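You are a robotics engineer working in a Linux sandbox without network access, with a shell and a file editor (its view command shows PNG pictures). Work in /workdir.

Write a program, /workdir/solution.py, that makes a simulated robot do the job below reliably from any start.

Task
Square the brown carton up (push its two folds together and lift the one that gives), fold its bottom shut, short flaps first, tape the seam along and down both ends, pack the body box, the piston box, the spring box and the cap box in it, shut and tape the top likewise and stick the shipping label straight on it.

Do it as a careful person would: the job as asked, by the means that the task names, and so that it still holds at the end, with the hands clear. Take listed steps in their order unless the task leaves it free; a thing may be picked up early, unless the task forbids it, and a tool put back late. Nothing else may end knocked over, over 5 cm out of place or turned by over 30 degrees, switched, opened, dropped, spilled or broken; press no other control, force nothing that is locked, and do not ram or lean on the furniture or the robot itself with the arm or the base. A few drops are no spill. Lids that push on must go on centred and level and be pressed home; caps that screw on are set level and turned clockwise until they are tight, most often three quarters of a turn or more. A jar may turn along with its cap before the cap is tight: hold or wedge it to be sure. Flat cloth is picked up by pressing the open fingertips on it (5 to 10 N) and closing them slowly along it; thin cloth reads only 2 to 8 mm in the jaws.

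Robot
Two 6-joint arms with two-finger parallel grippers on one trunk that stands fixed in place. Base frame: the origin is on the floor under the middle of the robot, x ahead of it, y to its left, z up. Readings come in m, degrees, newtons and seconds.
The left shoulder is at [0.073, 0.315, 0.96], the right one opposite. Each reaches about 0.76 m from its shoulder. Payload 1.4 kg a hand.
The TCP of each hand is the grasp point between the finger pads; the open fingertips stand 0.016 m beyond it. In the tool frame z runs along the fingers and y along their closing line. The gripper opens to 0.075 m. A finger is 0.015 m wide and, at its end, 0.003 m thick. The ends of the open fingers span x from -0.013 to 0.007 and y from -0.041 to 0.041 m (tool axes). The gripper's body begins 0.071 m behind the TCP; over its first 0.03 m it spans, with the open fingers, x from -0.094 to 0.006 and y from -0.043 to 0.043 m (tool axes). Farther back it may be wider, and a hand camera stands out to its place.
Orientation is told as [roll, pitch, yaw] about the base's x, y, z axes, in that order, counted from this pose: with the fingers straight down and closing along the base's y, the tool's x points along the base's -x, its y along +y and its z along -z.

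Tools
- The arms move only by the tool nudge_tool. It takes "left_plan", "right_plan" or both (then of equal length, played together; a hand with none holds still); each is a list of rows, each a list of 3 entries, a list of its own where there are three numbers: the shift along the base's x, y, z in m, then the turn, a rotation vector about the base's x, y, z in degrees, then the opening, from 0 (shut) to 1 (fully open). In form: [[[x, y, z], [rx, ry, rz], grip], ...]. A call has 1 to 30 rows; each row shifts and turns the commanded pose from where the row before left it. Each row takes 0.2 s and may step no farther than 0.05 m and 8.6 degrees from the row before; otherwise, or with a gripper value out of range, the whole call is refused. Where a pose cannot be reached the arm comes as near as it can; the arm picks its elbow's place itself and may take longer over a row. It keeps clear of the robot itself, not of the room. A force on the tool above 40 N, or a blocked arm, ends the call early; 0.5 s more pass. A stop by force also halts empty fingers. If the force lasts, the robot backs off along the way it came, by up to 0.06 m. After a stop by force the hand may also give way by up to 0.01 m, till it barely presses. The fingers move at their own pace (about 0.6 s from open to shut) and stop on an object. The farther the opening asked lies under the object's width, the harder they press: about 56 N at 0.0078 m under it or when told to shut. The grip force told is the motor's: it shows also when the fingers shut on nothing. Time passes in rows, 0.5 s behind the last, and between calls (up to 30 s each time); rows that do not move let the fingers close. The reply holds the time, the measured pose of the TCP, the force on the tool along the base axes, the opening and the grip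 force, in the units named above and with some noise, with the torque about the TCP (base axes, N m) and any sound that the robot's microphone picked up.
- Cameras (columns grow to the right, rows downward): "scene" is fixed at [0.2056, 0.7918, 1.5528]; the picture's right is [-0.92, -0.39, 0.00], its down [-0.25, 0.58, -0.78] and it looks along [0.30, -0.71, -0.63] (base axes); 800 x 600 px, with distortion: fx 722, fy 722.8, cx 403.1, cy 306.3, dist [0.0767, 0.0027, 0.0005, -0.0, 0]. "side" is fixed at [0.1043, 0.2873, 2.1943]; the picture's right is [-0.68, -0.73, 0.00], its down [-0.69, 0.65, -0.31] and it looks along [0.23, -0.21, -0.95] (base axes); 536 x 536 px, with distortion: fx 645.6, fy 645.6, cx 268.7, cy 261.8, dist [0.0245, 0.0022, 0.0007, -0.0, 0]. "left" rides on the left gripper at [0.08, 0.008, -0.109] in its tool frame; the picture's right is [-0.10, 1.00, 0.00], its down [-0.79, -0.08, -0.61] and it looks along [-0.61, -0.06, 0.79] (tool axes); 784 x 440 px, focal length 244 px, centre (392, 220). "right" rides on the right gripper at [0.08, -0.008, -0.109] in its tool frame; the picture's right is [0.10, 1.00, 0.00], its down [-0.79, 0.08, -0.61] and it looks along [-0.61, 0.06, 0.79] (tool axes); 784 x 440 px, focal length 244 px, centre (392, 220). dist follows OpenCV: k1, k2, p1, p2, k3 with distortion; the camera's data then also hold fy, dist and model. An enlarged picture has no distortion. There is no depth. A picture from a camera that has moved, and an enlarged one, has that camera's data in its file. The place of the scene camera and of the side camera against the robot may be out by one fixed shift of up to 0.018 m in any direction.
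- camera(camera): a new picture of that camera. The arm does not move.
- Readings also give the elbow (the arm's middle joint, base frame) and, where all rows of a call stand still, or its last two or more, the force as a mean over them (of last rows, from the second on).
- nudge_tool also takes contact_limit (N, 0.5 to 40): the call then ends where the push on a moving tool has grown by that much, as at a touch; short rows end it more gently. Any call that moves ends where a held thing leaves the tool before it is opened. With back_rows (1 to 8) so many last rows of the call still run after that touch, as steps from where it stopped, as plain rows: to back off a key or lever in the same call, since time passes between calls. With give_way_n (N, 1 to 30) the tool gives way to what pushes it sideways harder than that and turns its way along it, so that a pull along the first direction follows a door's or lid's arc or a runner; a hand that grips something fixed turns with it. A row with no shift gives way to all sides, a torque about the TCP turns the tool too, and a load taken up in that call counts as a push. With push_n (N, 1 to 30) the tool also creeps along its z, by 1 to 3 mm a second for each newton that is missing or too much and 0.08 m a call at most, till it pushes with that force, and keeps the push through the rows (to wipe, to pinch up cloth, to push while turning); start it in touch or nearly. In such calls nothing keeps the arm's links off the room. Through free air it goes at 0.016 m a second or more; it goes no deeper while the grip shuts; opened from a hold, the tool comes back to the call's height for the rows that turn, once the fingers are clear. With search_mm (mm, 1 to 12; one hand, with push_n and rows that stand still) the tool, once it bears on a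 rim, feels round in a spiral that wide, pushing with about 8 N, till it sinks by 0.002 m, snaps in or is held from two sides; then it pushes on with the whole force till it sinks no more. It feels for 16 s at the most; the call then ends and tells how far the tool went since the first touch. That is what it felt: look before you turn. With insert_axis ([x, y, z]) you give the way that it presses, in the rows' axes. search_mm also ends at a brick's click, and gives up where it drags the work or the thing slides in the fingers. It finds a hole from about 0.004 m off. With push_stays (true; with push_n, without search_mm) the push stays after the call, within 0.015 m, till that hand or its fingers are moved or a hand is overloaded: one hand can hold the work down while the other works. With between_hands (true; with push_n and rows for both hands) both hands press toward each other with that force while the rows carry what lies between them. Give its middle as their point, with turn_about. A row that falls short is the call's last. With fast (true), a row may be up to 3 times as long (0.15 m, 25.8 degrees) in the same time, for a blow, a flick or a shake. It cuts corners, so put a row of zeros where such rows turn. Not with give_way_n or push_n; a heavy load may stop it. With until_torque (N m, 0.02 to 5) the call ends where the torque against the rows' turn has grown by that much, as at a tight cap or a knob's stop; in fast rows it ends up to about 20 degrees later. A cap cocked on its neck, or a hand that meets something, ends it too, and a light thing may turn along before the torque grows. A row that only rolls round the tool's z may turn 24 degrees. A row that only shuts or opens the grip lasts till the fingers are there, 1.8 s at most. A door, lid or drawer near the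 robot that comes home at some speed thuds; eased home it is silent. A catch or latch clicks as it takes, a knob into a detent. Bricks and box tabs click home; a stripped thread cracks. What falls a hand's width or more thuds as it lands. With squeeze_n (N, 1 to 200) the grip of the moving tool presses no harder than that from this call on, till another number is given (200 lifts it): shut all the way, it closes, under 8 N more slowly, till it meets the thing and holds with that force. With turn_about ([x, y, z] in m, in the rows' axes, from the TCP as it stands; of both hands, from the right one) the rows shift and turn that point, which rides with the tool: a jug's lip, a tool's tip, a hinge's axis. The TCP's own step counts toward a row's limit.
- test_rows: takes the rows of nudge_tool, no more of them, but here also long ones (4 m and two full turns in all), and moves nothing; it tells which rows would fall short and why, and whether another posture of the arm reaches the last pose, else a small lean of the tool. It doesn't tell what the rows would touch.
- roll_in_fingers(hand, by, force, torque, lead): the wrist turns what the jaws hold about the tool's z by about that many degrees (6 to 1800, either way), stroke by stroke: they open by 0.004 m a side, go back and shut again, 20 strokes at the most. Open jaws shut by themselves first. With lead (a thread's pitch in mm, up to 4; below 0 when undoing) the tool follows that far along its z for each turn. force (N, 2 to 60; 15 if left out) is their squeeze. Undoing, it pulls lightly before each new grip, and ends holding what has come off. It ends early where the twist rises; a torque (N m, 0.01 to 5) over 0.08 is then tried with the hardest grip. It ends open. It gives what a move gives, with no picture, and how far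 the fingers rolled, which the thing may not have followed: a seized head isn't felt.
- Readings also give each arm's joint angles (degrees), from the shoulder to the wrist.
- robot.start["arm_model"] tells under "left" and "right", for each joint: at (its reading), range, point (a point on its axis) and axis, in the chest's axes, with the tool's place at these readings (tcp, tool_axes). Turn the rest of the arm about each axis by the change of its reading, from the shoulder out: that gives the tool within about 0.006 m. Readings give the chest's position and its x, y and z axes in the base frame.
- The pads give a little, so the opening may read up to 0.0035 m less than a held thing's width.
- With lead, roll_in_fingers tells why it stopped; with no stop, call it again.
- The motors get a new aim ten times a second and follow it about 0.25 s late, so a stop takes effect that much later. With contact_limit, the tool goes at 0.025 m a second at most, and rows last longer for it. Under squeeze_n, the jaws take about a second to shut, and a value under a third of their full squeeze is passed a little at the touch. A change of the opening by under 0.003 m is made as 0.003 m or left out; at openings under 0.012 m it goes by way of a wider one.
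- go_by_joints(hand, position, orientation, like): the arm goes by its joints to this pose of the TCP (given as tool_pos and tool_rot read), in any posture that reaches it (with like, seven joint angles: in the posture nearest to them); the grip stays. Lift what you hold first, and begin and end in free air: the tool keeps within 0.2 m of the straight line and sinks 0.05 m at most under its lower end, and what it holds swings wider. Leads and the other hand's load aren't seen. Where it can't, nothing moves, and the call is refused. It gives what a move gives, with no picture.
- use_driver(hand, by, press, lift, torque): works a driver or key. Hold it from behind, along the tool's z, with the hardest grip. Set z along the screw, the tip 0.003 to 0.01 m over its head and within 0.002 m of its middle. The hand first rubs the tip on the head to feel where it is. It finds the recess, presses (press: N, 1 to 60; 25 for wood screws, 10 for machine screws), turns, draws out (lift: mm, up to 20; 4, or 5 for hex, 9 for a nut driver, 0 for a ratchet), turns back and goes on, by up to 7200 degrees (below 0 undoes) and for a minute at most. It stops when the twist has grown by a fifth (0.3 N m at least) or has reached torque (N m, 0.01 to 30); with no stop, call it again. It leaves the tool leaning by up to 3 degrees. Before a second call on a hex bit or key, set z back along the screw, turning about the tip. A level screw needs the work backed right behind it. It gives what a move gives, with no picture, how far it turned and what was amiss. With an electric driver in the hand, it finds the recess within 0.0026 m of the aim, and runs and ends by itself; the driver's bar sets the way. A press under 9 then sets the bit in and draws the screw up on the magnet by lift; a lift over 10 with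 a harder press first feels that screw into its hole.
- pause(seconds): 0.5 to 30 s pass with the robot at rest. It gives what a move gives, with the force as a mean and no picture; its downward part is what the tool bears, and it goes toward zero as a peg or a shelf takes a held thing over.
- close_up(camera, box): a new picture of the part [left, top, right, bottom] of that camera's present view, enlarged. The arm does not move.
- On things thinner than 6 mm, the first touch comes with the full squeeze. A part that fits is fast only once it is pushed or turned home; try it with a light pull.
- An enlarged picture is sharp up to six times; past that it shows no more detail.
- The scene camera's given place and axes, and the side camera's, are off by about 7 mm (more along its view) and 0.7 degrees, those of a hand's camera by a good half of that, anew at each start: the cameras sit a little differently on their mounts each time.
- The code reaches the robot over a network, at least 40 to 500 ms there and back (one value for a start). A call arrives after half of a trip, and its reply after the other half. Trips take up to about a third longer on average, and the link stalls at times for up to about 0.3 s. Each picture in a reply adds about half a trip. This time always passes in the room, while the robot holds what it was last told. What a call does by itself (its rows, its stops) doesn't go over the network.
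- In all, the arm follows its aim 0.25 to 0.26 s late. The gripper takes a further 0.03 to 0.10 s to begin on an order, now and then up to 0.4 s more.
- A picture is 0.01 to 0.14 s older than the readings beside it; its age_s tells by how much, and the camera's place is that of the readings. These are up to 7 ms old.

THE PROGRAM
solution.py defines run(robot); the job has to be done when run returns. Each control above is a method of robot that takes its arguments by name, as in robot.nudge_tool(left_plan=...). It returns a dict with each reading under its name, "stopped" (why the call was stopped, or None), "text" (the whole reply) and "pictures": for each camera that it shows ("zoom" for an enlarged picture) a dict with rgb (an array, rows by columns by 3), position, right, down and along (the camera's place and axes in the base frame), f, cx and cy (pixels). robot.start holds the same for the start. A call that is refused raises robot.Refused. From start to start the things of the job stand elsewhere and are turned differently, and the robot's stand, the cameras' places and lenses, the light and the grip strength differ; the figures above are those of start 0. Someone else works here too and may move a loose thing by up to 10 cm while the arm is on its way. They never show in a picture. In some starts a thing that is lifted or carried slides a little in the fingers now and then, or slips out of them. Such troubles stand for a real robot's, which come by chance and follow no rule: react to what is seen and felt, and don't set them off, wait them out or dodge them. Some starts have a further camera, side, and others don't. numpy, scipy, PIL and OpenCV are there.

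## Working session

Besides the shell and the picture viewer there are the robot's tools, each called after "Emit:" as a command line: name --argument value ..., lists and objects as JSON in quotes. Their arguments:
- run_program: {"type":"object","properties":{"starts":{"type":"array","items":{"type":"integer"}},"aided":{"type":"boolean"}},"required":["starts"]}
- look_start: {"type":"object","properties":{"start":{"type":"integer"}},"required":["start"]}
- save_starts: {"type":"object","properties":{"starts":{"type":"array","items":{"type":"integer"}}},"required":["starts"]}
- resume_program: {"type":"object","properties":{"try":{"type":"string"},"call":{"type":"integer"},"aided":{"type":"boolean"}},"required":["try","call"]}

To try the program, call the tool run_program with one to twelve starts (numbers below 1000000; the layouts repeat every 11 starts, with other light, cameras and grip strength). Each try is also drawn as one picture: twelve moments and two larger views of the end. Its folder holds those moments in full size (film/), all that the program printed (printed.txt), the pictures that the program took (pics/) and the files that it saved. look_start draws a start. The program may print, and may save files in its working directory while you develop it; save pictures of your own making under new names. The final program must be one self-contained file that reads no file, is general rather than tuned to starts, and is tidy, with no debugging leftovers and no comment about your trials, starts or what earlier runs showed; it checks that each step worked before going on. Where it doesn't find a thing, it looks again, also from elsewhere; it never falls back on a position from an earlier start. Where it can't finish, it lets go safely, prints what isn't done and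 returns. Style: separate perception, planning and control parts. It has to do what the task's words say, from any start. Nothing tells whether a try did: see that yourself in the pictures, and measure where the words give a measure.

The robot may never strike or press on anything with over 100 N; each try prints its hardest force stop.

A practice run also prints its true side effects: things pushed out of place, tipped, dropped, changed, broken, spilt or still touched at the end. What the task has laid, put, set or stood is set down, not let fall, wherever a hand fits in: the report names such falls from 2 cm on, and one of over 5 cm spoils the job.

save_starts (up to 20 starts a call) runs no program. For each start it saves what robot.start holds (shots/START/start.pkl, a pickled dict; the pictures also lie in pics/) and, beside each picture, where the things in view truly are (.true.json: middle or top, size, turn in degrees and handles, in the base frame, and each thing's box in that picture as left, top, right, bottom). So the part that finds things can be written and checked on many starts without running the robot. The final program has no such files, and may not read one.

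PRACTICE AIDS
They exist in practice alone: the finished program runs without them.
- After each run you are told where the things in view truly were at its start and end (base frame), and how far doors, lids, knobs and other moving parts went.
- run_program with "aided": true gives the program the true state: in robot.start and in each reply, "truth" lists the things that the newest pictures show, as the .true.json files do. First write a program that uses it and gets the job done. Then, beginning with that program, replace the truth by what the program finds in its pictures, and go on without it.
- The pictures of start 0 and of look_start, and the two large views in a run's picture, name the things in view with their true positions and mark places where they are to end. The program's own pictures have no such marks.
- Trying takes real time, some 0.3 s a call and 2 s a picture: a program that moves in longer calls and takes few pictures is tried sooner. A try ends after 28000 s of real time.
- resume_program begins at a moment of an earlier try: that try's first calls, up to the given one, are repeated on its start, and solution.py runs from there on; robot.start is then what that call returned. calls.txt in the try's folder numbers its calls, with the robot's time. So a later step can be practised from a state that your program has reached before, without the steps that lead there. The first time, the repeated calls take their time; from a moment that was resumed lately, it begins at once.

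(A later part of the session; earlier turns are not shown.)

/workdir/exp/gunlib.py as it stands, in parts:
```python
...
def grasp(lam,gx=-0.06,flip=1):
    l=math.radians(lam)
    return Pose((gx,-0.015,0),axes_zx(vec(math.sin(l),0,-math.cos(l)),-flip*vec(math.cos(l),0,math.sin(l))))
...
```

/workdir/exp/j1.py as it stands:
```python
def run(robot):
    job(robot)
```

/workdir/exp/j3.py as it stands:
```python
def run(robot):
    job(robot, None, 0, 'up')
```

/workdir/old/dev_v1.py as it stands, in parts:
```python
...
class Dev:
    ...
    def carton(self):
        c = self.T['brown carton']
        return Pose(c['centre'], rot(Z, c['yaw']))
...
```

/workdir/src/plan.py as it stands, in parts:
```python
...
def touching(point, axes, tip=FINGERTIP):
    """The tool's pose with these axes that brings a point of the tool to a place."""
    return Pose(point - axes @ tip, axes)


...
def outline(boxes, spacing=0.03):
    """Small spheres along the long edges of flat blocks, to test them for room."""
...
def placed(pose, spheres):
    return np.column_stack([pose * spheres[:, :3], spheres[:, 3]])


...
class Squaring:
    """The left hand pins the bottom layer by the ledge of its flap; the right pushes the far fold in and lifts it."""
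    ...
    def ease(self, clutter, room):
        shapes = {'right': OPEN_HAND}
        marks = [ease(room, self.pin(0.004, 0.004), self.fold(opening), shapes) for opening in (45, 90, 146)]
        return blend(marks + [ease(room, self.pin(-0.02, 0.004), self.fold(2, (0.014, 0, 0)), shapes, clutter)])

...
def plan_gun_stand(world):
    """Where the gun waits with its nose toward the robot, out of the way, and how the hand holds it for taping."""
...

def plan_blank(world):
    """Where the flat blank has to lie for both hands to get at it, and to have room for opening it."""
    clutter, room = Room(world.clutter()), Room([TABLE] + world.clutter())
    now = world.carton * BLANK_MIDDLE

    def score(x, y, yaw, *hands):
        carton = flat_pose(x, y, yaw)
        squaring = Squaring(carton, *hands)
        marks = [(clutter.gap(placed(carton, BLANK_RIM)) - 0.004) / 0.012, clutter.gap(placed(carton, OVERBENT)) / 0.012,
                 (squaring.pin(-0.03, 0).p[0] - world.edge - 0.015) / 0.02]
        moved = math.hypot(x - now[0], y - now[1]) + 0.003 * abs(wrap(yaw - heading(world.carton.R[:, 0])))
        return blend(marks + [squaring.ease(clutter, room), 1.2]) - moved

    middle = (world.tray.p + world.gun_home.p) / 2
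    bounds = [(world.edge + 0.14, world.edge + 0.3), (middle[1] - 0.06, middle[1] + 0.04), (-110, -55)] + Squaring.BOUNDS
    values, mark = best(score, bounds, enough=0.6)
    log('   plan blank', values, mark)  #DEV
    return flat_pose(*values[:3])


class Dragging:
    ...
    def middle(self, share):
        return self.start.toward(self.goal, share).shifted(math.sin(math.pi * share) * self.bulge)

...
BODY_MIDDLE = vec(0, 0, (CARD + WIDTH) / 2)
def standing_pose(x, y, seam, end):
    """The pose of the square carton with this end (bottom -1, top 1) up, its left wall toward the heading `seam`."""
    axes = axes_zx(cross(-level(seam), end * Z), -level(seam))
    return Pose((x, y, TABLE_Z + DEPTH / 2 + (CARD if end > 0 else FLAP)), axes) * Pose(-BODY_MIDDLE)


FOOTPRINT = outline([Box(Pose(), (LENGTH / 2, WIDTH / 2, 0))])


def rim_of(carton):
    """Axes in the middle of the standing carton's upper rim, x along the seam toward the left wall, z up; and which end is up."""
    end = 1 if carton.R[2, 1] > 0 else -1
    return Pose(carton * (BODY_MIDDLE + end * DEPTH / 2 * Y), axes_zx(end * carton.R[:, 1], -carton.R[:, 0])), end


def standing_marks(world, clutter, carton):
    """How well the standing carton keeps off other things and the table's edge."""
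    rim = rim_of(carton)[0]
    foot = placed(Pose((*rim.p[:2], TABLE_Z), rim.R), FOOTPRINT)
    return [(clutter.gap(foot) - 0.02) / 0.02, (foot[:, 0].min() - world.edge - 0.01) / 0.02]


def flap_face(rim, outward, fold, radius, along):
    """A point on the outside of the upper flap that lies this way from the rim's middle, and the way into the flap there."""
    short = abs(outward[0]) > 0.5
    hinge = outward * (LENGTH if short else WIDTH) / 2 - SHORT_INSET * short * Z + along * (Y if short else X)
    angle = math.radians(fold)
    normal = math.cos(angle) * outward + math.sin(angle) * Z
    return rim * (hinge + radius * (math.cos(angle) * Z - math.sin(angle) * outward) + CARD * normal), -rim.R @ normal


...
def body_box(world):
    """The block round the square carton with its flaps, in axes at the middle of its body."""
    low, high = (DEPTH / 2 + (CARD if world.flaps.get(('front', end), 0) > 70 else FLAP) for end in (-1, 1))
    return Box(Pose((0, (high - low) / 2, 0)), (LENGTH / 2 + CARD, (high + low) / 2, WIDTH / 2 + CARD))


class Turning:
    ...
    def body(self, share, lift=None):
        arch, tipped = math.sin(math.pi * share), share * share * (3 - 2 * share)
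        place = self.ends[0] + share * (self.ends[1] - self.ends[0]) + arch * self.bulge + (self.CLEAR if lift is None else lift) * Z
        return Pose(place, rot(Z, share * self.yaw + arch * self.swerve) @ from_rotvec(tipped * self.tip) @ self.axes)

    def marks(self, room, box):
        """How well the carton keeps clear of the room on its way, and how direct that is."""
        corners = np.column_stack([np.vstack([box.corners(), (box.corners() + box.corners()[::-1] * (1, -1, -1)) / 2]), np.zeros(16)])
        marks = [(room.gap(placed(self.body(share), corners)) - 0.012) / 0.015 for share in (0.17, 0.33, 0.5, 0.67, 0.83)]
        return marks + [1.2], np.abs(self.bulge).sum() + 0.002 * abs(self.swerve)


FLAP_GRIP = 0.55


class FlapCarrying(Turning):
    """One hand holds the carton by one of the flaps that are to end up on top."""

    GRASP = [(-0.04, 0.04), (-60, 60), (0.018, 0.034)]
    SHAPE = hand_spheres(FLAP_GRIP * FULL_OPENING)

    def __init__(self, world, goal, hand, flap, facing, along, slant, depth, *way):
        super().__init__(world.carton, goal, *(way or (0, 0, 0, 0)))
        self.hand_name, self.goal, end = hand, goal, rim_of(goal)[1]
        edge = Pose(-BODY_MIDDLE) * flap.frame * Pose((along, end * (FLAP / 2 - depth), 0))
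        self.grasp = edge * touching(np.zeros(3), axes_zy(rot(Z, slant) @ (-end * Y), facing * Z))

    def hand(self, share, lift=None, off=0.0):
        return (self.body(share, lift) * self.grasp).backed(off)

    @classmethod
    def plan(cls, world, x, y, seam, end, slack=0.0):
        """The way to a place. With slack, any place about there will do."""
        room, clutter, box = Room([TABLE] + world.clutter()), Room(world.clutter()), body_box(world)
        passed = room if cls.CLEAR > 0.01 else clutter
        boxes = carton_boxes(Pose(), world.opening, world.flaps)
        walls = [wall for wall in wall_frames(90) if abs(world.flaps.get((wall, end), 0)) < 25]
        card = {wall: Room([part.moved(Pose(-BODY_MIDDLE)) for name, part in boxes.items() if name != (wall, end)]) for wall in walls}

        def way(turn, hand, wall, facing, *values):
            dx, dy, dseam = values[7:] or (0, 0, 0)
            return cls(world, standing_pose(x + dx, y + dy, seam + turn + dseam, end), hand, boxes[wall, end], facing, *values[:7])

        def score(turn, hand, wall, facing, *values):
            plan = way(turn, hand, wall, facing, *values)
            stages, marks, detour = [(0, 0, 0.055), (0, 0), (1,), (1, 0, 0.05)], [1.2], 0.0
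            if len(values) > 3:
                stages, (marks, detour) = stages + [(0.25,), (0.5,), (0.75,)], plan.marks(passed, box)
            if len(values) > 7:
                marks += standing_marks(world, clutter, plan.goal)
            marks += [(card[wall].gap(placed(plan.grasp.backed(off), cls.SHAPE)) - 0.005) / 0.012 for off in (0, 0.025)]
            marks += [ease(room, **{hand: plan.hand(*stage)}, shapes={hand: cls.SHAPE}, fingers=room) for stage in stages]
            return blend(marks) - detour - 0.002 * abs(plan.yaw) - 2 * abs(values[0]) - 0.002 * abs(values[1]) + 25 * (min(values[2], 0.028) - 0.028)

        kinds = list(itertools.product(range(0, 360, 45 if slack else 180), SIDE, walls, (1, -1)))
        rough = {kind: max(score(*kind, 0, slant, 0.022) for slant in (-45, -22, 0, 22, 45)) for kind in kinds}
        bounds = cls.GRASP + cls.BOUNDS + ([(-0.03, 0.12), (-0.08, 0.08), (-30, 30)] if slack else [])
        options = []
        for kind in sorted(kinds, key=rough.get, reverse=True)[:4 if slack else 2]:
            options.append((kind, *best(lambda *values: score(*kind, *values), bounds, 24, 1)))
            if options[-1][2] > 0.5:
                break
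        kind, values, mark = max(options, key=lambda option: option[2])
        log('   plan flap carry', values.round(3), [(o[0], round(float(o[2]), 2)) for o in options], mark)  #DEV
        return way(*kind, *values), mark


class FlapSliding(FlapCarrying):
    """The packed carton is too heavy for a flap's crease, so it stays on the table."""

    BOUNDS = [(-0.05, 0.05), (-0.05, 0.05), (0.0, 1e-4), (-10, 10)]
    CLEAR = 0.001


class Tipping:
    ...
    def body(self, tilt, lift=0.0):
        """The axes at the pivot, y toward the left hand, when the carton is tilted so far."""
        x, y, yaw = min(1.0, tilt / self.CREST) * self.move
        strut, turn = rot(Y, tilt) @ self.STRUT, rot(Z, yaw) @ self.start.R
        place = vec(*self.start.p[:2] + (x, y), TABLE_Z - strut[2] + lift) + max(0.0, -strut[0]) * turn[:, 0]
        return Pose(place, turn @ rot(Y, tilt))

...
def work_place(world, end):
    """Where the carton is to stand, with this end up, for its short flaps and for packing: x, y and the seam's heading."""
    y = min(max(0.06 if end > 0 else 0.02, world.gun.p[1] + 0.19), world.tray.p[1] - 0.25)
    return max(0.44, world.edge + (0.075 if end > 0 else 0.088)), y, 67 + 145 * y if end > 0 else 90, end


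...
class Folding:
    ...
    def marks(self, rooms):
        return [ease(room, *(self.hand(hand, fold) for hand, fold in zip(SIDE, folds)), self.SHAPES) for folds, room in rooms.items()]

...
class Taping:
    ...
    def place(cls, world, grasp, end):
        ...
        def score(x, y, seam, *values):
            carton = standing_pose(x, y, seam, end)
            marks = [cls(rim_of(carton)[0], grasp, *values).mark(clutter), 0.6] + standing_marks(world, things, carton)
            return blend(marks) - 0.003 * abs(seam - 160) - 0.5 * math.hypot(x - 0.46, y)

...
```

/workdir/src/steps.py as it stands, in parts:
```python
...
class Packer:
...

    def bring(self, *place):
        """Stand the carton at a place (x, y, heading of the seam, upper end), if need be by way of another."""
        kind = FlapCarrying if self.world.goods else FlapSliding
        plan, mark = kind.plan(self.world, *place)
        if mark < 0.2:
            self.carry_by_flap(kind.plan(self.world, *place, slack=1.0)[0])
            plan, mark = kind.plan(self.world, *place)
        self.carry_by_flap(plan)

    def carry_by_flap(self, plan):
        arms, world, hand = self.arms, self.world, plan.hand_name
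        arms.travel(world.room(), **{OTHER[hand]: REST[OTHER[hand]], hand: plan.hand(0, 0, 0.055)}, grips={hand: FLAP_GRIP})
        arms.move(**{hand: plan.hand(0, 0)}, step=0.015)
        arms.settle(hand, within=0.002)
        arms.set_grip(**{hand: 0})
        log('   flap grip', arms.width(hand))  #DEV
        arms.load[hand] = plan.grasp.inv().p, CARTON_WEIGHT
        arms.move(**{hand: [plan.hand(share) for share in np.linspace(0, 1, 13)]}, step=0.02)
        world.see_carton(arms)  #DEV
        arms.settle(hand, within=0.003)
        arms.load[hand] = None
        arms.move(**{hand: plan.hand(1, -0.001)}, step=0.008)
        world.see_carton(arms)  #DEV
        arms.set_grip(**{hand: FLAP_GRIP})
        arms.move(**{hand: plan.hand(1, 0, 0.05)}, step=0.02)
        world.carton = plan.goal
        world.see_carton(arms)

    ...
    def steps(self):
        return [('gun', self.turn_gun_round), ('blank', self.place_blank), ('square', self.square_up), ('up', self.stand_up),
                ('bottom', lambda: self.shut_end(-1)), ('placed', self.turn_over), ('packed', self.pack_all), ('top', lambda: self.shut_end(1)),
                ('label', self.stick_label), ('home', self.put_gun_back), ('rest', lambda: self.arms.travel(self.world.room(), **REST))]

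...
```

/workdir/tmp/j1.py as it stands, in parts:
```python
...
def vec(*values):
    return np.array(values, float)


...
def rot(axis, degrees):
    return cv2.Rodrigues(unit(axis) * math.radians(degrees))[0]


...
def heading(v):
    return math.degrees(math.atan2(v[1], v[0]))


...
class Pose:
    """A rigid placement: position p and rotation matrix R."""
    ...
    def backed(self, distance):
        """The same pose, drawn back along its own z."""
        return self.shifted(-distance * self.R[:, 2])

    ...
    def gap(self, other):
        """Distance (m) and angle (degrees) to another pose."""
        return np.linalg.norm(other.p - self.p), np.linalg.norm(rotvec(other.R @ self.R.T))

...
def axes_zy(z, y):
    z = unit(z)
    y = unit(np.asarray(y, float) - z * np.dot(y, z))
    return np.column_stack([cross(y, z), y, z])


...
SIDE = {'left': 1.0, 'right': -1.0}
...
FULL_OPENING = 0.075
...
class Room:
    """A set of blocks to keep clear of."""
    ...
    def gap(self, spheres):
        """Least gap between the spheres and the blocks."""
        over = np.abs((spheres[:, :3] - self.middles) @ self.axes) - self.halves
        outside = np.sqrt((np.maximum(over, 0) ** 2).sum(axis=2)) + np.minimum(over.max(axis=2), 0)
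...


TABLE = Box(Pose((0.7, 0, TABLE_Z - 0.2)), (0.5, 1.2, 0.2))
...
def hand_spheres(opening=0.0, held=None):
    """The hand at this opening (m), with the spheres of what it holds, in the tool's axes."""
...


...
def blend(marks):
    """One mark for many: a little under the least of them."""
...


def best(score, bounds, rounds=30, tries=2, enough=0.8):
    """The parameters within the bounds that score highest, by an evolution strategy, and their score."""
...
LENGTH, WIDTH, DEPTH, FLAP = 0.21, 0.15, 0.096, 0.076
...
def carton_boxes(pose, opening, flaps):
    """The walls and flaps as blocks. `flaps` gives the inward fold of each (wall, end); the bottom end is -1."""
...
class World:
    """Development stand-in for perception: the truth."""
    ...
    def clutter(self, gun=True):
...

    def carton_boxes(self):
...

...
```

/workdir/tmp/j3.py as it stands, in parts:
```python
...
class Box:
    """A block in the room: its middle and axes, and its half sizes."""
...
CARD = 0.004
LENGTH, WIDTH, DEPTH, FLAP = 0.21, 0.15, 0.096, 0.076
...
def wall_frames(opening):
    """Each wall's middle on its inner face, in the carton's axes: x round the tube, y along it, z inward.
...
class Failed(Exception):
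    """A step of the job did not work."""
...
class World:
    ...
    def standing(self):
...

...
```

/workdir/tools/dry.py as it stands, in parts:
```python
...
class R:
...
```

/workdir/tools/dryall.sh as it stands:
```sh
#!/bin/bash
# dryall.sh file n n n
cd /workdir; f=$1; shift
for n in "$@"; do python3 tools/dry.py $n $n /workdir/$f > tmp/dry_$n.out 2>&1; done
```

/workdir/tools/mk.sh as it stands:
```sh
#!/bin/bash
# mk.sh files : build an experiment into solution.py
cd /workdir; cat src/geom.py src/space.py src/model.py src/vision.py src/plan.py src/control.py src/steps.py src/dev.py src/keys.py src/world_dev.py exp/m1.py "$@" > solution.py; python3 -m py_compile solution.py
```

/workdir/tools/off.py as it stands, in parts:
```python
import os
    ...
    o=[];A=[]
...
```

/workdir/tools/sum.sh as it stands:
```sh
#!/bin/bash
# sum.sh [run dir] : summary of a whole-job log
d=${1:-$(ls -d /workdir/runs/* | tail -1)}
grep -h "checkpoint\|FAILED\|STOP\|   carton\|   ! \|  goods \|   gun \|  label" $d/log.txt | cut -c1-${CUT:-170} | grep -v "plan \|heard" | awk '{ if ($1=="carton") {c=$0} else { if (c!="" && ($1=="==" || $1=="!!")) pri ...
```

```bash
cd /workdir && python3 - <<'E'
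p=open('src/plan.py').read()
p=p.replace('''def plan_blank(world):
    """Where the flat blank has to lie for both hands to get at it, and to have room for opening it."""''','''FLAP_GRIP = 0.55
FLAP_HAND = hand_spheres(FLAP_GRIP * FULL_OPENING)


def flap_grasp(flap, end, facing, along, slant, depth):
    """The tool that holds a flap by its faces, so far from its middle and so deep from its free edge."""
    return flap.frame * touching(vec(along, end * (FLAP / 2 - depth), 0), axes_zy(rot(Z, slant) @ (-end * Y), facing * Z))


LIFTING_GRASP = {hand: flap_grasp(carton_boxes(Pose(), 90, {})['back', -1], -1, -side, -0.01 * side, 40 * side, 0.03) for hand, side in SIDE.items()}


def plan_blank(world):
    """Where the flat blank has to lie for both hands to get at it, and to have room for opening it and for standing it up."""''')
p=p.replace('''        moved = math.hypot(x - now[0], y - now[1])''','''        marks.append(max(ease(room, **{hand: (carton * grasp).backed(0.055)}, shapes={hand: FLAP_HAND}) for hand, grasp in LIFTING_GRASP.items()))
        moved = math.hypot(x - now[0], y - now[1])''')
p=p.replace("(world.edge + 0.14, world.edge + 0.3), (middle[1] - 0.06, middle[1] + 0.04), (-110, -55)] + Squaring.BOUNDS\n    values, mark = best(score, bounds, enough=0.6)","(world.edge + 0.16, world.edge + 0.33), (middle[1] - 0.06, middle[1] + 0.06), (-130, -85)] + Squaring.BOUNDS\n    values, mark = best(score, bounds, enough=0.4)")
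p=p.replace('''FLAP_GRIP = 0.55


class FlapCarrying''','''class FlapCarrying''').replace("    SHAPE = hand_spheres(FLAP_GRIP * FULL_OPENING)\n","")
p=p.replace('''        self.hand_name, self.goal, end = hand, goal, rim_of(goal)[1]
        edge = Pose(-BODY_MIDDLE) * flap.frame * Pose((along, end * (FLAP / 2 - depth), 0))
        self.grasp = edge * touching(np.zeros(3), axes_zy(rot(Z, slant) @ (-end * Y), facing * Z))
''','''        self.hand_name, self.goal = hand, goal
        self.grasp = Pose(-BODY_MIDDLE) * flap_grasp(flap, rim_of(goal)[1], facing, along, slant, depth)
''')
a=p.index("class FlapCarrying"); b=p.index("class FlapSliding")
p=p[:a]+p[a:b].replace("cls.SHAPE","FLAP_HAND")+p[b:]
open('src/plan.py','w').write(p)
E
cat > tmp/q12.py <<'E'
exec(open('/workdir/tools/off.py').read())
import sys
_log=log
def log(*a): pass
for n in map(int,sys.argv[1:]):
    world=World(n); world.gun=plan_gun_stand(world)[0]
    log=_log; print(n, round(world.edge,3)); world.carton=plan_blank(world); world.opening=90
    plan,mark=FlapCarrying.plan(world,*work_place(world,-1),slack=1); log=lambda *a:0
E
(python3 tmp/q12.py 1 3 5 7 9 > tmp/o1.txt & python3 tmp/q12.py 2 0 4 6 8 10 > tmp/o2.txt; wait); cat tmp/o1.txt tmp/o2.txt | cut -c1-250
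```

```text
1 0.294
   plan blank [   0.49    -0.083 -118.555    0.017   31.686    8.548   -0.025   39.726   -5.973   39.035  -23.775] -0.533
   plan flap carry [-0.034 59.306  0.028 -0.098 -0.007  0.042 -7.083  0.015 -0.038  7.775] [((270, 'right', 'right', -1), 0.44), ((225, 'right', 'right', -1), 0.41), ((180, 'right', 'right', -1), 0.32), ((270, 'right', 'back', 1), 0.25)] 0.435
3 0.288
   plan blank [  0.535   0.068 -99.015  -0.02   32.     12.     -0.027  34.416  -1.039  40.286  -3.62 ] 0.232
   plan flap carry [  0.014 -37.806   0.034  -0.013  -0.014   0.04    0.373  -0.023   0.007  30.   ] [((315, 'right', 'back', 1), 0.34), ((270, 'right', 'back', 1), 0.26), ((225, 'left', 'right', 1), -0.4), ((270, 'right', 'right', -1), -0.67)] 0.338
5 0.338
   plan blank [   0.547    0.053 -106.875   -0.019   30.645   12.      -0.023    2.625   -8.702   42.      18.092] 0.738
   plan flap carry [  0.007 -35.304   0.033  -0.071  -0.013   0.055  -1.492   0.072  -0.035 -11.884] [((315, 'right', 'back', 1), 0.66)] 0.663
7 0.287
   plan blank [   0.51    -0.037 -110.955    0.015   31.801   -2.476   -0.023   23.533    2.426   11.024  -28.081] -0.34
   plan flap carry [  0.04  -24.9     0.034  -0.1     0.003   0.04   -1.139   0.004  -0.08   29.863] [((270, 'right', 'right', -1), 0.08), ((225, 'right', 'right', -1), 0.02), ((270, 'right', 'back', 1), 0.15), ((225, 'left', 'right', 1), -0.46)] 0.1
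9 0.338
   plan blank [   0.498   -0.083 -128.908    0.016   32.       5.679   -0.022   40.      -7.905   11.31   -22.269] -0.15
   plan flap carry [  0.015 -33.467   0.031  -0.004  -0.02    0.047  -0.322   0.069  -0.058  -9.042] [((270, 'right', 'right', -1), 0.45), ((225, 'right', 'right', -1), 0.43), ((180, 'right', 'right', -1), 0.34), ((315, 'right', 'back', 1), 0.71)] 0.
2 0.23
   plan blank [  0.509   0.036 -91.98   -0.007  21.54    9.751  -0.03   28.474  -1.99   42.      3.007] -0.643
   plan flap carry [ 0.004 15.426  0.029 -0.051  0.001  0.03  -5.594 -0.021  0.058 -5.759] [((225, 'left', 'right', 1), -0.42), ((135, 'right', 'left', -1), -0.52), ((315, 'right', 'back', 1), -0.53), ((90, 'left', 'left', -1), -0.61)] -0.42
0 0.388
   plan blank [   0.549   -0.001 -116.79    -0.01    31.235   10.546   -0.022   17.879   -6.415   40.344  -25.134] 0.755
   plan flap carry [  0.006 -34.457   0.028  -0.091  -0.      0.06   -0.521   0.075  -0.073 -28.377] [((270, 'right', 'right', -1), 0.16), ((225, 'right', 'right', -1), 0.15), ((315, 'right', 'back', 1), 0.75)] 0.748
4 0.293
   plan blank [   0.51    -0.043 -112.256   -0.014   28.251   11.352   -0.025   26.443   -2.026   35.087    2.63 ] -0.615
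   plan flap carry [  0.04  -26.363   0.034  -0.1     0.004   0.045   1.341   0.014  -0.08   29.529] [((270, 'right', 'right', -1), 0.14), ((225, 'right', 'right', -1), 0.07), ((270, 'right', 'back', 1), 0.24), ((225, 'left', 'right', 1), -0.47)] 0.2
6 0.238
   plan blank [  0.519   0.09  -89.971  -0.019  27.991   9.133  -0.033  18.968   0.842  41.153 -14.952] -0.208
   plan flap carry [  0.015 -40.486   0.034   0.006   0.006   0.036  -0.078  -0.023   0.022  29.783] [((315, 'right', 'back', 1), -0.08), ((270, 'right', 'back', 1), -0.16), ((225, 'left', 'right', 1), -0.39), ((90, 'left', 'left', -1), -0.71)] -0.08
8 0.338
   plan blank [   0.532    0.006 -112.391    0.003   29.515   12.      -0.022   38.996  -10.      36.824  -30.   ] 0.362
   plan flap carry [  0.025 -30.979   0.034  -0.1     0.006   0.054   5.847   0.064  -0.066  24.42 ] [((270, 'right', 'right', -1), 0.12), ((225, 'right', 'right', -1), 0.08), ((270, 'right', 'back', 1), 0.63)] 0.628
10 0.34
   plan blank [   0.558    0.113 -103.168   -0.018   31.927   12.      -0.026   39.473    3.268   41.867  -30.   ] 0.629
   plan flap carry [ -0.    -42.048   0.031  -0.054  -0.032   0.055  -2.546   0.075   0.02   -6.238] [((315, 'right', 'back', 1), 0.78)] 0.784
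```

```bash
cd /workdir && python3 - <<'E'
p=open('src/plan.py').read()
p=p.replace('''LIFTING_GRASP = {hand: flap_grasp(carton_boxes(Pose(), 90, {})['back', -1], -1, -side, -0.01 * side, 40 * side, 0.03) for hand, side in SIDE.items()}


''','')
p=p.replace('''        marks.append(max(ease(room, **{hand: (carton * grasp).backed(0.055)}, shapes={hand: FLAP_HAND}) for hand, grasp in LIFTING_GRASP.items()))
''','').replace(" and for standing it up.",".")
p=p.replace("(world.edge + 0.16, world.edge + 0.33), (middle[1] - 0.06, middle[1] + 0.06), (-130, -85)] + Squaring.BOUNDS\n    values, mark = best(score, bounds, enough=0.4)","(world.edge + 0.14, world.edge + 0.3), (middle[1] - 0.06, middle[1] + 0.04), (-110, -70)] + Squaring.BOUNDS\n    values, mark = best(score, bounds, enough=0.6)")
open('src/plan.py','w').write(p)
E
cat > tmp/q12.py <<'E'
exec(open('/workdir/tools/off.py').read())
import sys
_log=log
def log(*a): pass
for n in map(int,sys.argv[1:]):
    world=World(n); world.gun=plan_gun_stand(world)[0]
    world.carton=plan_blank(world); world.opening=90
    print(n, round(world.edge,3), world.carton*BODY_MIDDLE, round(heading(world.carton.R[:,0])))
    room=Room([TABLE]+world.clutter()); boxes=carton_boxes(Pose(),90,{}); out=[]
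    for hand in SIDE:
      for wall in ('left','right','back'):
        card=Room([b for k,b in boxes.items() if k!=(wall,-1)])
        for facing in (1,-1):
          def sc(*v):
            g=flap_grasp(boxes[wall,-1],-1,facing,*v)
            return blend([(card.gap(placed(g.backed(o),FLAP_HAND))-0.005)/0.012 for o in (0,0.025)]+[ease(room,**{hand:(world.carton*g).backed(o)},shapes={hand:FLAP_HAND},fingers=room) for o in (0,0.04)])
          v,m=best(sc,[(-0.05,0.05),(-75,75),(0.018,0.03)],15,1)
          if m>-0.3: out.append('%s %s %d %.0f %.0f: %.2f'%(hand[0],wall,facing,1000*v[0],v[1],m))
    print('   ',' | '.join(out),flush=True)
E
(python3 tmp/q12.py 1 3 5 7 9 > tmp/o1.txt & python3 tmp/q12.py 2 0 4 6 8 10 > tmp/o2.txt; wait); cat tmp/o1.txt tmp/o2.txt | cut -c1-250
```

```text
1 0.294 [ 0.497 -0.007  0.819] -101
    l left -1 -5 -20: 0.39 | l right 1 6 19: 0.30 | l back -1 50 -29: -0.09 | r left 1 28 -47: 0.38 | r left -1 -17 -15: 0.61 | r right 1 5 20: 0.35 | r back 1 48 3: -0.20
3 0.288 [0.529 0.128 0.819] -103
    l left -1 -2 -21: 0.24 | l right 1 9 19: 0.45 | r right 1 11 16: 0.59 | r right -1 2 44: 0.40 | r back 1 50 -35: 0.48 | r back -1 50 -25: 0.81
5 0.338 [0.565 0.121 0.819] -105
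    l left -1 -8 -18: 0.56 | l right 1 10 17: 0.60 | r right 1 12 16: 0.60 | r right -1 -21 47: 0.26 | r back 1 50 -30: 1.36 | r back -1 50 -18: 1.38
7 0.287 [0.496 0.022 0.819] -94
    l left -1 -5 -21: 0.30 | l right 1 4 19: 0.47 | l back -1 43 -24: -0.27 | r left 1 38 -53: -0.02 | r left -1 -17 -15: 0.62 | r right 1 4 19: 0.43
9 0.338 [ 0.536 -0.004  0.819] -95
    l left -1 -14 -16: 0.60 | l right 1 17 14: 0.63 | l back 1 -50 -20: -0.06 | l back -1 -15 -14: 0.46 | r left -1 -16 -15: 0.65 | r right 1 9 17: 0.60 | r back 1 16 3: 0.51 | r back -1 50 9: 0.08
2 0.23 [0.466 0.073 0.819] -105
    l left -1 -17 -25: -0.28 | r right 1 50 14: -0.27 | r right -1 -3 56: 0.87
0 0.388 [0.606 0.071 0.819] -107
    l left -1 -16 -15: 0.64 | l right 1 16 14: 0.62 | l back 1 -50 -45: 0.06 | l back -1 46 -38: 0.13 | r right 1 17 14: 0.62 | r right -1 -17 54: -0.24 | r back 1 50 -27: 1.63 | r back -1 50 -13: 1.38
4 0.293 [0.505 0.046 0.819] -89
    l left -1 -3 -21: 0.33 | l right 1 15 15: 0.61 | l back -1 -3 -15: -0.14 | r left -1 -17 -16: 0.61 | r right 1 6 18: 0.54 | r back 1 -50 17: -0.16
6 0.238 [0.476 0.126 0.819] -104
    l left -1 -20 -25: -0.26 | l right 1 3 24: -0.00 | r right 1 4 23: -0.08 | r right -1 -10 56: 0.92 | r back -1 50 -40: -0.01
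8 0.338 [0.573 0.078 0.819] -104
    l left -1 -8 -18: 0.54 | l right 1 17 15: 0.66 | l back 1 -50 -41: -0.23 | l back -1 50 -43: 0.04 | r right 1 17 14: 0.62 | r back 1 50 -21: 1.51 | r back -1 50 -10: 1.12
10 0.34 [0.579 0.186 0.819] -103
    l left -1 -15 -17: 0.56 | l right 1 3 19: 0.59 | r right 1 13 16: 0.61 | r right -1 -32 50: 0.18 | r back 1 2 -37: 1.51 | r back -1 49 -27: 1.62
```

```bash
cd /workdir && python3 - <<'E'
p=open('src/plan.py').read()
a=p.index("class FlapCarrying"); b=p.index("class FlapSliding")
p=p[:a]+'''class FlapCarrying(Turning):
    """One hand holds the carton by a flap at one end."""

    GRASP = [(-0.045, 0.045), (-60, 60), (0.018, 0.034)]

    def __init__(self, start, goal, hand, grasp, *way):
        super().__init__(start, goal, *(way or (0, 0, 0, 0)))
        self.hand_name, self.goal, self.grasp = hand, goal, Pose(-BODY_MIDDLE) * grasp

    def hand(self, share, lift=None, off=0.0):
        return (self.body(share, lift) * self.grasp).backed(off)

    @classmethod
    def plan(cls, world, goal, end, turns=(0, 180), slack=()):
        """The way to a pose, which may be turned by one of these angles, and shifted and turned within the slack."""
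        room, clutter, box = Room([TABLE] + world.clutter()), Room(world.clutter()), body_box(world)
        passed = room if cls.CLEAR > 0.01 else clutter
        boxes = carton_boxes(Pose(), world.opening, world.flaps)
        walls = [wall for wall in wall_frames(90) if abs(world.flaps.get((wall, end), 0)) < 25]
        card = {wall: Room([part.moved(Pose(-BODY_MIDDLE)) for name, part in boxes.items() if name != (wall, end)]) for wall in walls}

        def way(turn, hand, wall, facing, *values):
            x, y, more = values[7:] or (0, 0, 0)
            place = Pose(goal * BODY_MIDDLE + (x, y, 0), rot(Z, turn + more) @ goal.R) * Pose(-BODY_MIDDLE)
            return cls(world.carton, place, hand, flap_grasp(boxes[wall, end], end, facing, *values[:3]), *values[3:7])

        def score(turn, hand, wall, facing, *values):
            plan = way(turn, hand, wall, facing, *values)
            stages, marks, detour = [(0, 0, 0.05), (0, 0), (1,), (1, 0, 0.05)], [1.2], 0.0
            if len(values) > 3:
                stages, (marks, detour) = stages + [(0.25,), (0.5,), (0.75,)], plan.marks(passed, box)
            if len(values) > 7:
                marks += resting_marks(world, clutter, plan.goal)
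            marks += [(card[wall].gap(placed(plan.grasp.backed(off), FLAP_HAND)) - 0.005) / 0.012 for off in (0, 0.025)]
            marks += [ease(room, **{hand: plan.hand(*stage)}, shapes={hand: FLAP_HAND}, fingers=room) for stage in stages]
            return blend(marks) - detour - 0.002 * abs(plan.yaw) - 2 * abs(values[0]) - 0.002 * abs(values[1]) + 25 * (min(values[2], 0.028) - 0.028)

        kinds = list(itertools.product(turns, SIDE, walls, (1, -1)))
        rough = {kind: max(score(*kind, along, slant, 0.022) for along in (-0.03, 0, 0.03) for slant in range(-54, 55, 18)) for kind in kinds}
        options = []
        for kind in sorted(kinds, key=rough.get, reverse=True)[:4]:
            options.append((kind, *best(lambda *values: score(*kind, *values), cls.GRASP + cls.BOUNDS + list(slack), 24, 1)))
            if not -0.9 < max(option[2] for option in options) < 0.4:
                break
        kind, values, mark = max(options, key=lambda option: option[2])
        log('   plan flap carry', values.round(3), [(o[0], round(float(o[2]), 2)) for o in options], mark)  #DEV
        return way(*kind, *values), mark


'''+p[b:]
a=p.index("def standing_marks"); b=p.index("def flap_face(")
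p=p[:a]+'''BULK = np.array([(*BODY_MIDDLE + (x * LENGTH / 2, y * (DEPTH / 2 + FLAP), z * WIDTH / 2), CARD)
                 for x, y, z in itertools.product(np.linspace(-1, 1, 7), repeat=3) if sorted(np.abs((x, y, z)))[1] == 1])


def resting_marks(world, clutter, carton):
    """How well the square carton keeps off other things and the table's edge."""
    bulk = placed(carton, BULK)
    overhang = 0.0 if abs(carton.R[2, 1]) > 0.7 else 0.06
    return [(clutter.gap(bulk) - 0.018) / 0.02, (bulk[:, 0].min() + overhang - world.edge - 0.01) / 0.02]


'''+p[b:]
p=p.replace("standing_marks(world, things, carton)","resting_marks(world, things, carton)").replace("FOOTPRINT = outline([Box(Pose(), (LENGTH / 2, WIDTH / 2, 0))])\n\n\n","")
p=p.replace('''    """The packed carton is too heavy for a flap's crease, so it stays on the table."""''','''    """The carton stays on the table. Once packed, it is too heavy for a flap's crease."""''')
open('src/plan.py','w').write(p)
s=open('src/steps.py').read()
a=s.index("    def bring(self"); b=s.index("    def carry_by_flap")
s=s[:a]+'''    def bring(self, x, y, seam, end):
        """Stand the carton here with this end up, if need be by way of other places."""
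        world, goal = self.world, standing_pose(x, y, seam, end)
        kind = FlapCarrying if world.goods else FlapSliding
        for _ in range(4):
            plan, mark = kind.plan(world, goal, end)
            if mark > 0.2:
                return self.carry_by_flap(plan)
            plan, mark = kind.plan(world, goal, end, range(0, 360, 45), [(-0.03, 0.12), (-0.08, 0.08), (-30, 30)])
            if mark < 0.2 and not world.standing():
                turn = rot(Z, -42 - heading(-end * world.carton.R[:, 1]))
                handy = Pose(world.carton * BODY_MIDDLE, turn @ world.carton.R) * Pose(-BODY_MIDDLE)
                plan, mark = FlapSliding.plan(world, handy, end, (0,), [(0, 0.08), (-0.05, 0.06), (-8, 8)])
            self.carry_by_flap(plan)
        raise Failed('the carton cannot be brought to its place')

'''+s[b:]
open('src/steps.py','w').write(s)
E
tools/mk.sh exp/j3.py; cp solution.py tmp/j3.py; (tools/dryall.sh tmp/j3.py 1 4 7 & tools/dryall.sh tmp/j3.py 2 3 6; wait); cat tmp/dry_{1,2,3,4,6,7}.out | cut -c1-150; grep "flap carry" tmp/{1,2,3,4,6,7}dry/log.txt | sed 's/log.txt//; s/plan flap carry//; s/\[[^]]*\]//' | cut -c1-200
```

```text
start 1 calls 97 t 151
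start 2 calls 100 t 158
start 3 calls 114 t 169
start 4 calls 118 t 189
start 6 calls 99 t 158
start 7 calls 97 t 153
tmp/1dry/:     [((180, 'right', 'left', 1), -0.91)] -0.908
tmp/1dry/:     [((225, 'right', 'left', 1), -0.62), ((180, 'right', 'left', 1), -1.66), ((135, 'right', 'left', -1), -0.49), ((225, 'left', 'right', 1), -0.6)] -0.488
tmp/1dry/:     [((0, 'left', 'right', 1), -0.11), ((0, 'left', 'left', -1), -0.41), ((0, 'right', 'right', -1), -0.83), ((0, 'right', 'right', 1), -0.33)] -0.108
tmp/1dry/:     [((180, 'right', 'right', -1), 0.33), ((0, 'left', 'back', 1), -0.96), ((0, 'right', 'back', 1), -0.86), ((0, 'left', 'back', -1), -0.6)] 0.327
tmp/2dry/:     [((180, 'right', 'right', -1), 0.0), ((180, 'left', 'left', -1), -1.59), ((0, 'right', 'back', -1), -0.99), ((180, 'right', 'right', 1), -2.61)] 0.004
tmp/2dry/:     [((270, 'right', 'right', -1), 0.26), ((225, 'right', 'right', -1), 0.23), ((180, 'right', 'right', -1), 0.11), ((225, 'left', 'right', 1), -0.85)] 0.261
tmp/2dry/:     [((0, 'right', 'front', -1), 0.95)] 0.948
tmp/3dry/:     [((180, 'right', 'right', -1), -0.49), ((0, 'right', 'back', 1), -0.06), ((0, 'right', 'back', -1), -0.76), ((180, 'left', 'back', -1), -1.65)] -0.063
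tmp/3dry/:     [((270, 'right', 'right', -1), -0.2), ((225, 'right', 'right', -1), -0.25), ((180, 'right', 'right', -1), -0.4), ((0, 'right', 'back', 1), 0.1)] 0.105
tmp/3dry/:     [((0, 'right', 'back', 1), -0.77), ((0, 'left', 'right', 1), -0.76), ((0, 'right', 'back', -1), -0.77), ((0, 'left', 'left', -1), -0.83)] -0.763
tmp/3dry/:     [((180, 'right', 'right', -1), 0.16), ((0, 'right', 'back', 1), 0.18), ((0, 'right', 'back', -1), -0.88), ((0, 'left', 'back', 1), -0.77)] 0.182
tmp/3dry/:     [((270, 'right', 'right', -1), 0.35), ((225, 'right', 'right', -1), 0.33), ((315, 'right', 'back', 1), 0.38), ((180, 'right', 'right', -1), 0.21)] 0.378
tmp/3dry/:     [((0, 'left', 'left', -1), 1.04)] 1.035
tmp/4dry/:     [((180, 'right', 'left', 1), -1.37)] -1.374
tmp/4dry/:     [((225, 'left', 'right', 1), -0.51), ((225, 'right', 'left', 1), -1.22), ((135, 'right', 'left', -1), -0.51), ((90, 'left', 'left', -1), -0.41)] -0.407
tmp/4dry/:     [((0, 'left', 'right', 1), -0.07), ((0, 'left', 'left', -1), -0.43), ((0, 'right', 'right', 1), -0.54), ((0, 'right', 'back', 1), -0.95)] -0.072
tmp/4dry/:     [((180, 'right', 'right', -1), 0.07), ((0, 'right', 'back', 1), 0.15), ((0, 'left', 'back', 1), -0.46), ((0, 'right', 'back', -1), -1.04)] 0.154
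tmp/4dry/:     [((270, 'right', 'right', -1), 0.33), ((315, 'right', 'back', 1), 0.44)] 0.444
tmp/4dry/:     [((0, 'left', 'left', -1), 1.02)] 1.024
tmp/6dry/:     [((180, 'right', 'right', -1), -0.03), ((0, 'right', 'back', -1), -0.82), ((0, 'right', 'back', 1), -0.71), ((180, 'left', 'left', -1), -1.56)] -0.026
tmp/6dry/:     [((270, 'right', 'right', -1), 0.23), ((225, 'right', 'right', -1), 0.2), ((180, 'right', 'right', -1), 0.07), ((225, 'left', 'right', 1), -0.72)] 0.229
tmp/6dry/:     [((0, 'right', 'front', -1), 0.95)] 0.952
tmp/7dry/:     [((180, 'right', 'left', 1), -1.16)] -1.158
tmp/7dry/:     [((225, 'right', 'left', 1), -0.86), ((180, 'right', 'left', 1), -1.29), ((225, 'left', 'right', 1), -0.52), ((135, 'right', 'left', -1), -0.5)] -0.499
tmp/7dry/:     [((0, 'left', 'right', 1), -0.08), ((0, 'left', 'left', -1), -0.29), ((0, 'right', 'right', 1), -0.55), ((0, 'right', 'right', -1), -1.43)] -0.078
tmp/7dry/:     [((180, 'right', 'right', -1), 0.3), ((0, 'right', 'back', 1), -0.75), ((0, 'right', 'back', -1), -0.87), ((0, 'left', 'back', 1), -0.97)] 0.305
```

```bash
cd /workdir && python3 - <<'E'
p=open('src/plan.py').read()
p=p.replace('''        def score(turn, hand, wall, facing, *values):
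            plan = way(turn, hand, wall, facing, *values)
            stages,''','''        def judge(turn, hand, wall, facing, *values):
            plan = way(turn, hand, wall, facing, *values)
            stages,''')
p=p.replace('''            return blend(marks) - detour - 0.002 * abs(plan.yaw) - 2 * abs(values[0]) - 0.002 * abs(values[1]) + 25 * (min(values[2], 0.028) - 0.028)
''','''            return blend(marks), detour + 0.002 * abs(plan.yaw) + 2 * abs(values[0]) + 0.002 * abs(values[1]) + 25 * max(0.0, 0.028 - values[2])

        def score(*values):
            return np.subtract(*judge(*values))
''')
p=p.replace("if not -0.9 < max(option[2] for option in options) < 0.4:","if not -1.1 < max(option[2] for option in options) < 0.25:")
p=p.replace('''        kind, values, mark = max(options, key=lambda option: option[2])
        log('   plan flap carry', values.round(3), [(o[0], round(float(o[2]), 2)) for o in options], mark)  #DEV
        return way(*kind, *values), mark''','''        kind, values, _ = max(options, key=lambda option: option[2])
        log('   plan flap carry', values.round(3), kind, judge(*kind, *values)[0])  #DEV
        return way(*kind, *values), judge(*kind, *values)[0]''')
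open('src/plan.py','w').write(p)
s=open('src/steps.py').read()
a=s.index("        for _ in range(4):\n            plan, mark = kind.plan"); b=s.index("    def carry_by_flap")
s=s[:a]+'''        anywhere = range(0, 360, 45), [(-0.03, 0.12), (-0.08, 0.08), (-30, 30)]
        plan, mark = kind.plan(world, goal, end)
        if mark < 0.25:
            plan, mark = kind.plan(world, goal, end, *anywhere)
            if mark < 0.15 and not world.standing():
                turn = rot(Z, -42 - heading(-end * world.carton.R[:, 1]))
                handy = Pose(world.carton * BODY_MIDDLE, turn @ world.carton.R) * Pose(-BODY_MIDDLE)
                slide, slide_mark = FlapSliding.plan(world, handy, end, (0,), [(0, 0.08), (-0.05, 0.06), (-8, 10)])
                if slide_mark > mark:
                    self.carry_by_flap(slide)
                    plan, mark = kind.plan(world, goal, end, *anywhere)
            self.carry_by_flap(plan)
            plan, mark = kind.plan(world, goal, end)
        self.carry_by_flap(plan)

'''+s[b:]
open('src/steps.py','w').write(s)
E
tools/mk.sh exp/j1.py; cp solution.py tmp/j1.py; (nohup tools/dryall.sh tmp/j1.py 0 1 2 3 4 6 7 8 9 10 >/dev/null 2>&1 &)
```

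```text
(no output)
```

Emit:
run_program --starts '[5]' --aided true

```text
start 5: the program ran to its end; ended at 116 s after 61 calls; force stops 0; side effects: none; picture: runs/062_start5/film.png
truly, at the start (base frame, m): brown carton middle [0.545, 0.173, 0.742], turned -88.0 degrees; body box middle [0.437, 0.437, 0.762], turned -88.0 degrees; brown carton inside top [0.503, 0.172, 0.818], turned -88.0 degrees; piston box middle [0.437, 0.349, 0.762], turned -93.0 degrees; spring box middle [0.559, 0.437, 0.762], turned -91.0 degrees; cap box middle [0.559, 0.349, 0.762], turned -87.0 degrees; shipping label middle [0.433, -0.351, 0.815], turned -106.0 degrees; brown carton back bottom flap middle [0.464, 0.021, 0.751], turned to 0.0 degrees (shut 90.0, open 0.0); brown carton right bottom flap middle [0.468, -0.009, 0.744], turned to -0.0 degrees (shut 90.0, open 0.0); brown carton front bottom flap middle [0.459, 0.171, 0.742], turned to 0.0 degrees (shut 90.0, open 0.0); brown carton left bottom flap middle [0.462, 0.201, 0.748], turned to 0.0 degrees (shut 90.0, open 0.0); brown carton back wall middle [0.55, 0.023, 0.751], turned to 178.0 degrees (shut 90.0, open 0.0); brown carton left wall middle [0.544, 0.203, 0.748], turned to 2.0 degrees (shut 90.0, open 0.0); red tape gun middle [0.538, -0.175, 0.769], turned -2.0 degrees; grey goods tray middle [0.498, 0.393, 0.745], turned -90.0 degrees; brown carton back top flap middle [0.636, 0.026, 0.751], turned to 0.0 degrees (shut 90.0, open 0.0)
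truly, at the end (base frame, m): brown carton middle [0.583, 0.149, 0.742], turned -108.0 degrees; body box middle [0.437, 0.437, 0.762], turned -88.0 degrees; brown carton inside top [0.543, 0.162, 0.818], turned -108.0 degrees; piston box middle [0.437, 0.349, 0.762], turned -93.0 degrees; spring box middle [0.559, 0.437, 0.762], turned -91.0 degrees; cap box middle [0.559, 0.349, 0.762], turned -87.0 degrees; shipping label middle [0.433, -0.351, 0.815], turned -106.0 degrees; brown carton front bottom flap middle [0.501, 0.176, 0.742], turned to 0.0 degrees (shut 90.0, open 0.0); brown carton left bottom flap middle [0.514, 0.203, 0.748], turned to 0.2 degrees (shut 90.0, open 0.0); brown carton right wall middle [0.526, -0.022, 0.744], turned to 2.0 degrees (shut 90.0, open 0.0); brown carton back wall middle [0.535, 0.007, 0.751], turned to 178.0 degrees (shut 90.0, open 0.0); brown carton right bottom flap middle [0.448, 0.004, 0.744], turned to 0.0 degrees (shut 90.0, open 0.0); brown carton back bottom flap middle [0.453, 0.034, 0.751], turned to 0.4 degrees (shut 90.0, open 0.0); brown carton left wall middle [0.592, 0.177, 0.748], turned to 2.0 degrees (shut 90.0, open 0.0); brown carton back top flap middle [0.617, -0.021, 0.751], turned to 0.0 degrees (shut 90.0, open 0.0); red tape gun middle [0.398, -0.212, 0.769], turned 159.0 degrees
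truly, parts that move: brown carton back bottom flap turns from 90 (shut) to 0 (open) degrees: 0 at the start, 0 to 0.4 on the way, 0.4 at the end; brown carton right bottom flap turns from 90 (shut) to 0 (open) degrees: -0 at the start, -0 to -0 on the way, 0 at the end; brown carton front bottom flap turns from 90 (shut) to 0 (open) degrees: 0 at the start, 0 to 0.1 on the way, 0 at the end; brown carton left bottom flap turns from 90 (shut) to 0 (open) degrees: 0 at the start, 0 to 0.2 on the way, 0.2 at the end; brown carton back wall turns from 90 (shut) to 0 (open) degrees: 178 at the start, 178 to 178 on the way, 178 at the end; brown carton left wall turns from 90 (shut) to 0 (open) degrees: 2 at the start, 2 to 2 on the way, 2 at the end; brown carton back top flap turns from 90 (shut) to 0 (open) degrees: 0 at the start, 0 to 0 on the way, 0 at the end; brown carton front top flap turns from 90 (shut) to 0 (open) degrees: 0 at the start, 0 to 0.1 on the way, 0.1 at the end
```

```bash
cd /workdir; tools/sum.sh | tail -n +3
```

```text
== checkpoint gun call 25
   carton [0.567 0.123 0.742] x [-0.25 -0.97  0.  ] y [ 0.97 -0.25  0.  ] open 2  n 10 fit 0.0009
== checkpoint blank call 37
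   carton [0.583 0.149 0.742] x [-0.32 -0.95  0.  ] y [ 0.95 -0.32  0.  ] open 2  n 8 fit 0.0005
!! FAILED the carton did not open
```

```bash
cd /workdir && sed -n '/checkpoint blank/,$p' runs/062_start5/log.txt | cut -c1-200; sed -n '/checkpoint blank/,/checkpoint square/p' runs/025_start5/log.txt | cut -c1-200 | head -20
```

```text
== checkpoint blank call 37
   cpu 6.713
   plan square [ -0.02   32.     11.02   -0.022   9.483 -10.     42.     21.505] 1.328
38 square_u t90 L 420 185 814 e -1 -0 1/0 1 0 F 1 0 0 w0 | R 480 -101 833 e -2 1 -1/-0 0 -0 F 2 0 -0 w75
39 square_u t92 L 416 186 761 e -4 1 -3/0 1 0 F -0 0 1 w0 | R 480 -102 775 e -2 -0 -1/0 0 -0 F -0 -0 2 w75
40 settle t92 L 417 186 761 e -3 1 -3/0 1 -0 F -1 -0 0 w0
41 settle t93 L 422 186 764 e 1 1 0/0 -0 0 F -0 -0 -0 w0
42 feel_dow t94 L 424 185 763 e 3 0 1/0 -0 0 F 1 1 0 w0 | R 481 -102 774 e -2 0 -0/-0 0 -0 F -0 0 1 w75
43 feel_dow t95 L 423 185 761 e 2 0 1/0 -0 0 F -0 -0 1 w0 | R 481 -101 773 e -2 1 1/0 0 -0 F -1 0 0 w75
44 feel_dow t96 L 423 185 759 e 3 0 1/0 -0 0 F -0 -0 0 w0 | R 480 -101 770 e -3 0 -0/0 0 -0 F -1 1 0 w75
45 feel_dow t97 L 424 186 757 e 3 0 1/0 -0 0 F -0 1 1 w0 | R 480 -102 767 e -3 -0 -1/0 0 -0 F 0 0 1 w75
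46 feel_dow t98 L 424 185 756 e 3 0 2/0 -0 0 F -2 1 4 w0 | R 480 -102 766 e -3 0 -0/0 0 -0 F -2 1 1 w75
47 feel_dow t99 L 424 185 756 e 3 0 4/0 -0 0 F -3 0 6 w0 | R 480 -102 765 e -3 -0 1/0 0 -0 F -1 0 1 w75
48 feel_dow t100 R 480 -102 763 e -3 -0 1/0 0 -0 F -0 -0 2 w75
49 feel_dow t101 R 480 -102 763 e -3 -0 3/0 0 -0 F -1 -0 6 w75
   table 0.002 -0.002
50 square_u t102 R 480 -102 764 e -3 -0 1/0 0 -0 F 0 -0 0 w75
51 square_u t105 L 436 181 765 e 3 -1 2/0 -0 0 F 1 -1 1 w0
52 settle t106 L 430 183 760 e -4 1 -3/0 0 -0 F -1 -0 1 w0
53 settle t106 L 430 183 762 e -3 1 -1/0 1 -0 F 1 -1 -0 w0
54 settle t107 L 434 182 763 e 0 -0 0/0 0 -0 F 0 0 0 w0
55 square_u t109 L 453 178 762 e -2 1 -1/-0 0 -0 F -1 -0 1 w0
56 push t110 L 448 179 757 e -5 2 -4/0 1 -0 F 1 0 1 w0
   ledge 0.001
57 push t112 L 443 180 752 e -5 1 -5/0 1 -0 F -1 0 16 w0
   carton [0.572 0.12  0.742] x [-0.29 -0.96  0.  ] y [ 0.96 -0.29 -0.  ] open 2  n 8 fit 0.0009
59 square_u t114 R 490 -63 770 e 7 25 8/4 -2 1 F -1 -1 0 w75
60 lift_fol t116 R 492 -52 845 e 8 24 15/5 -3 2 F 1 -0 -0 w75
   carton [0.583 0.149 0.742] x [-0.32 -0.95  0.  ] y [ 0.95 -0.32  0.  ] open 2  n 8 fit 0.0005
!! FAILED the carton did not open
```

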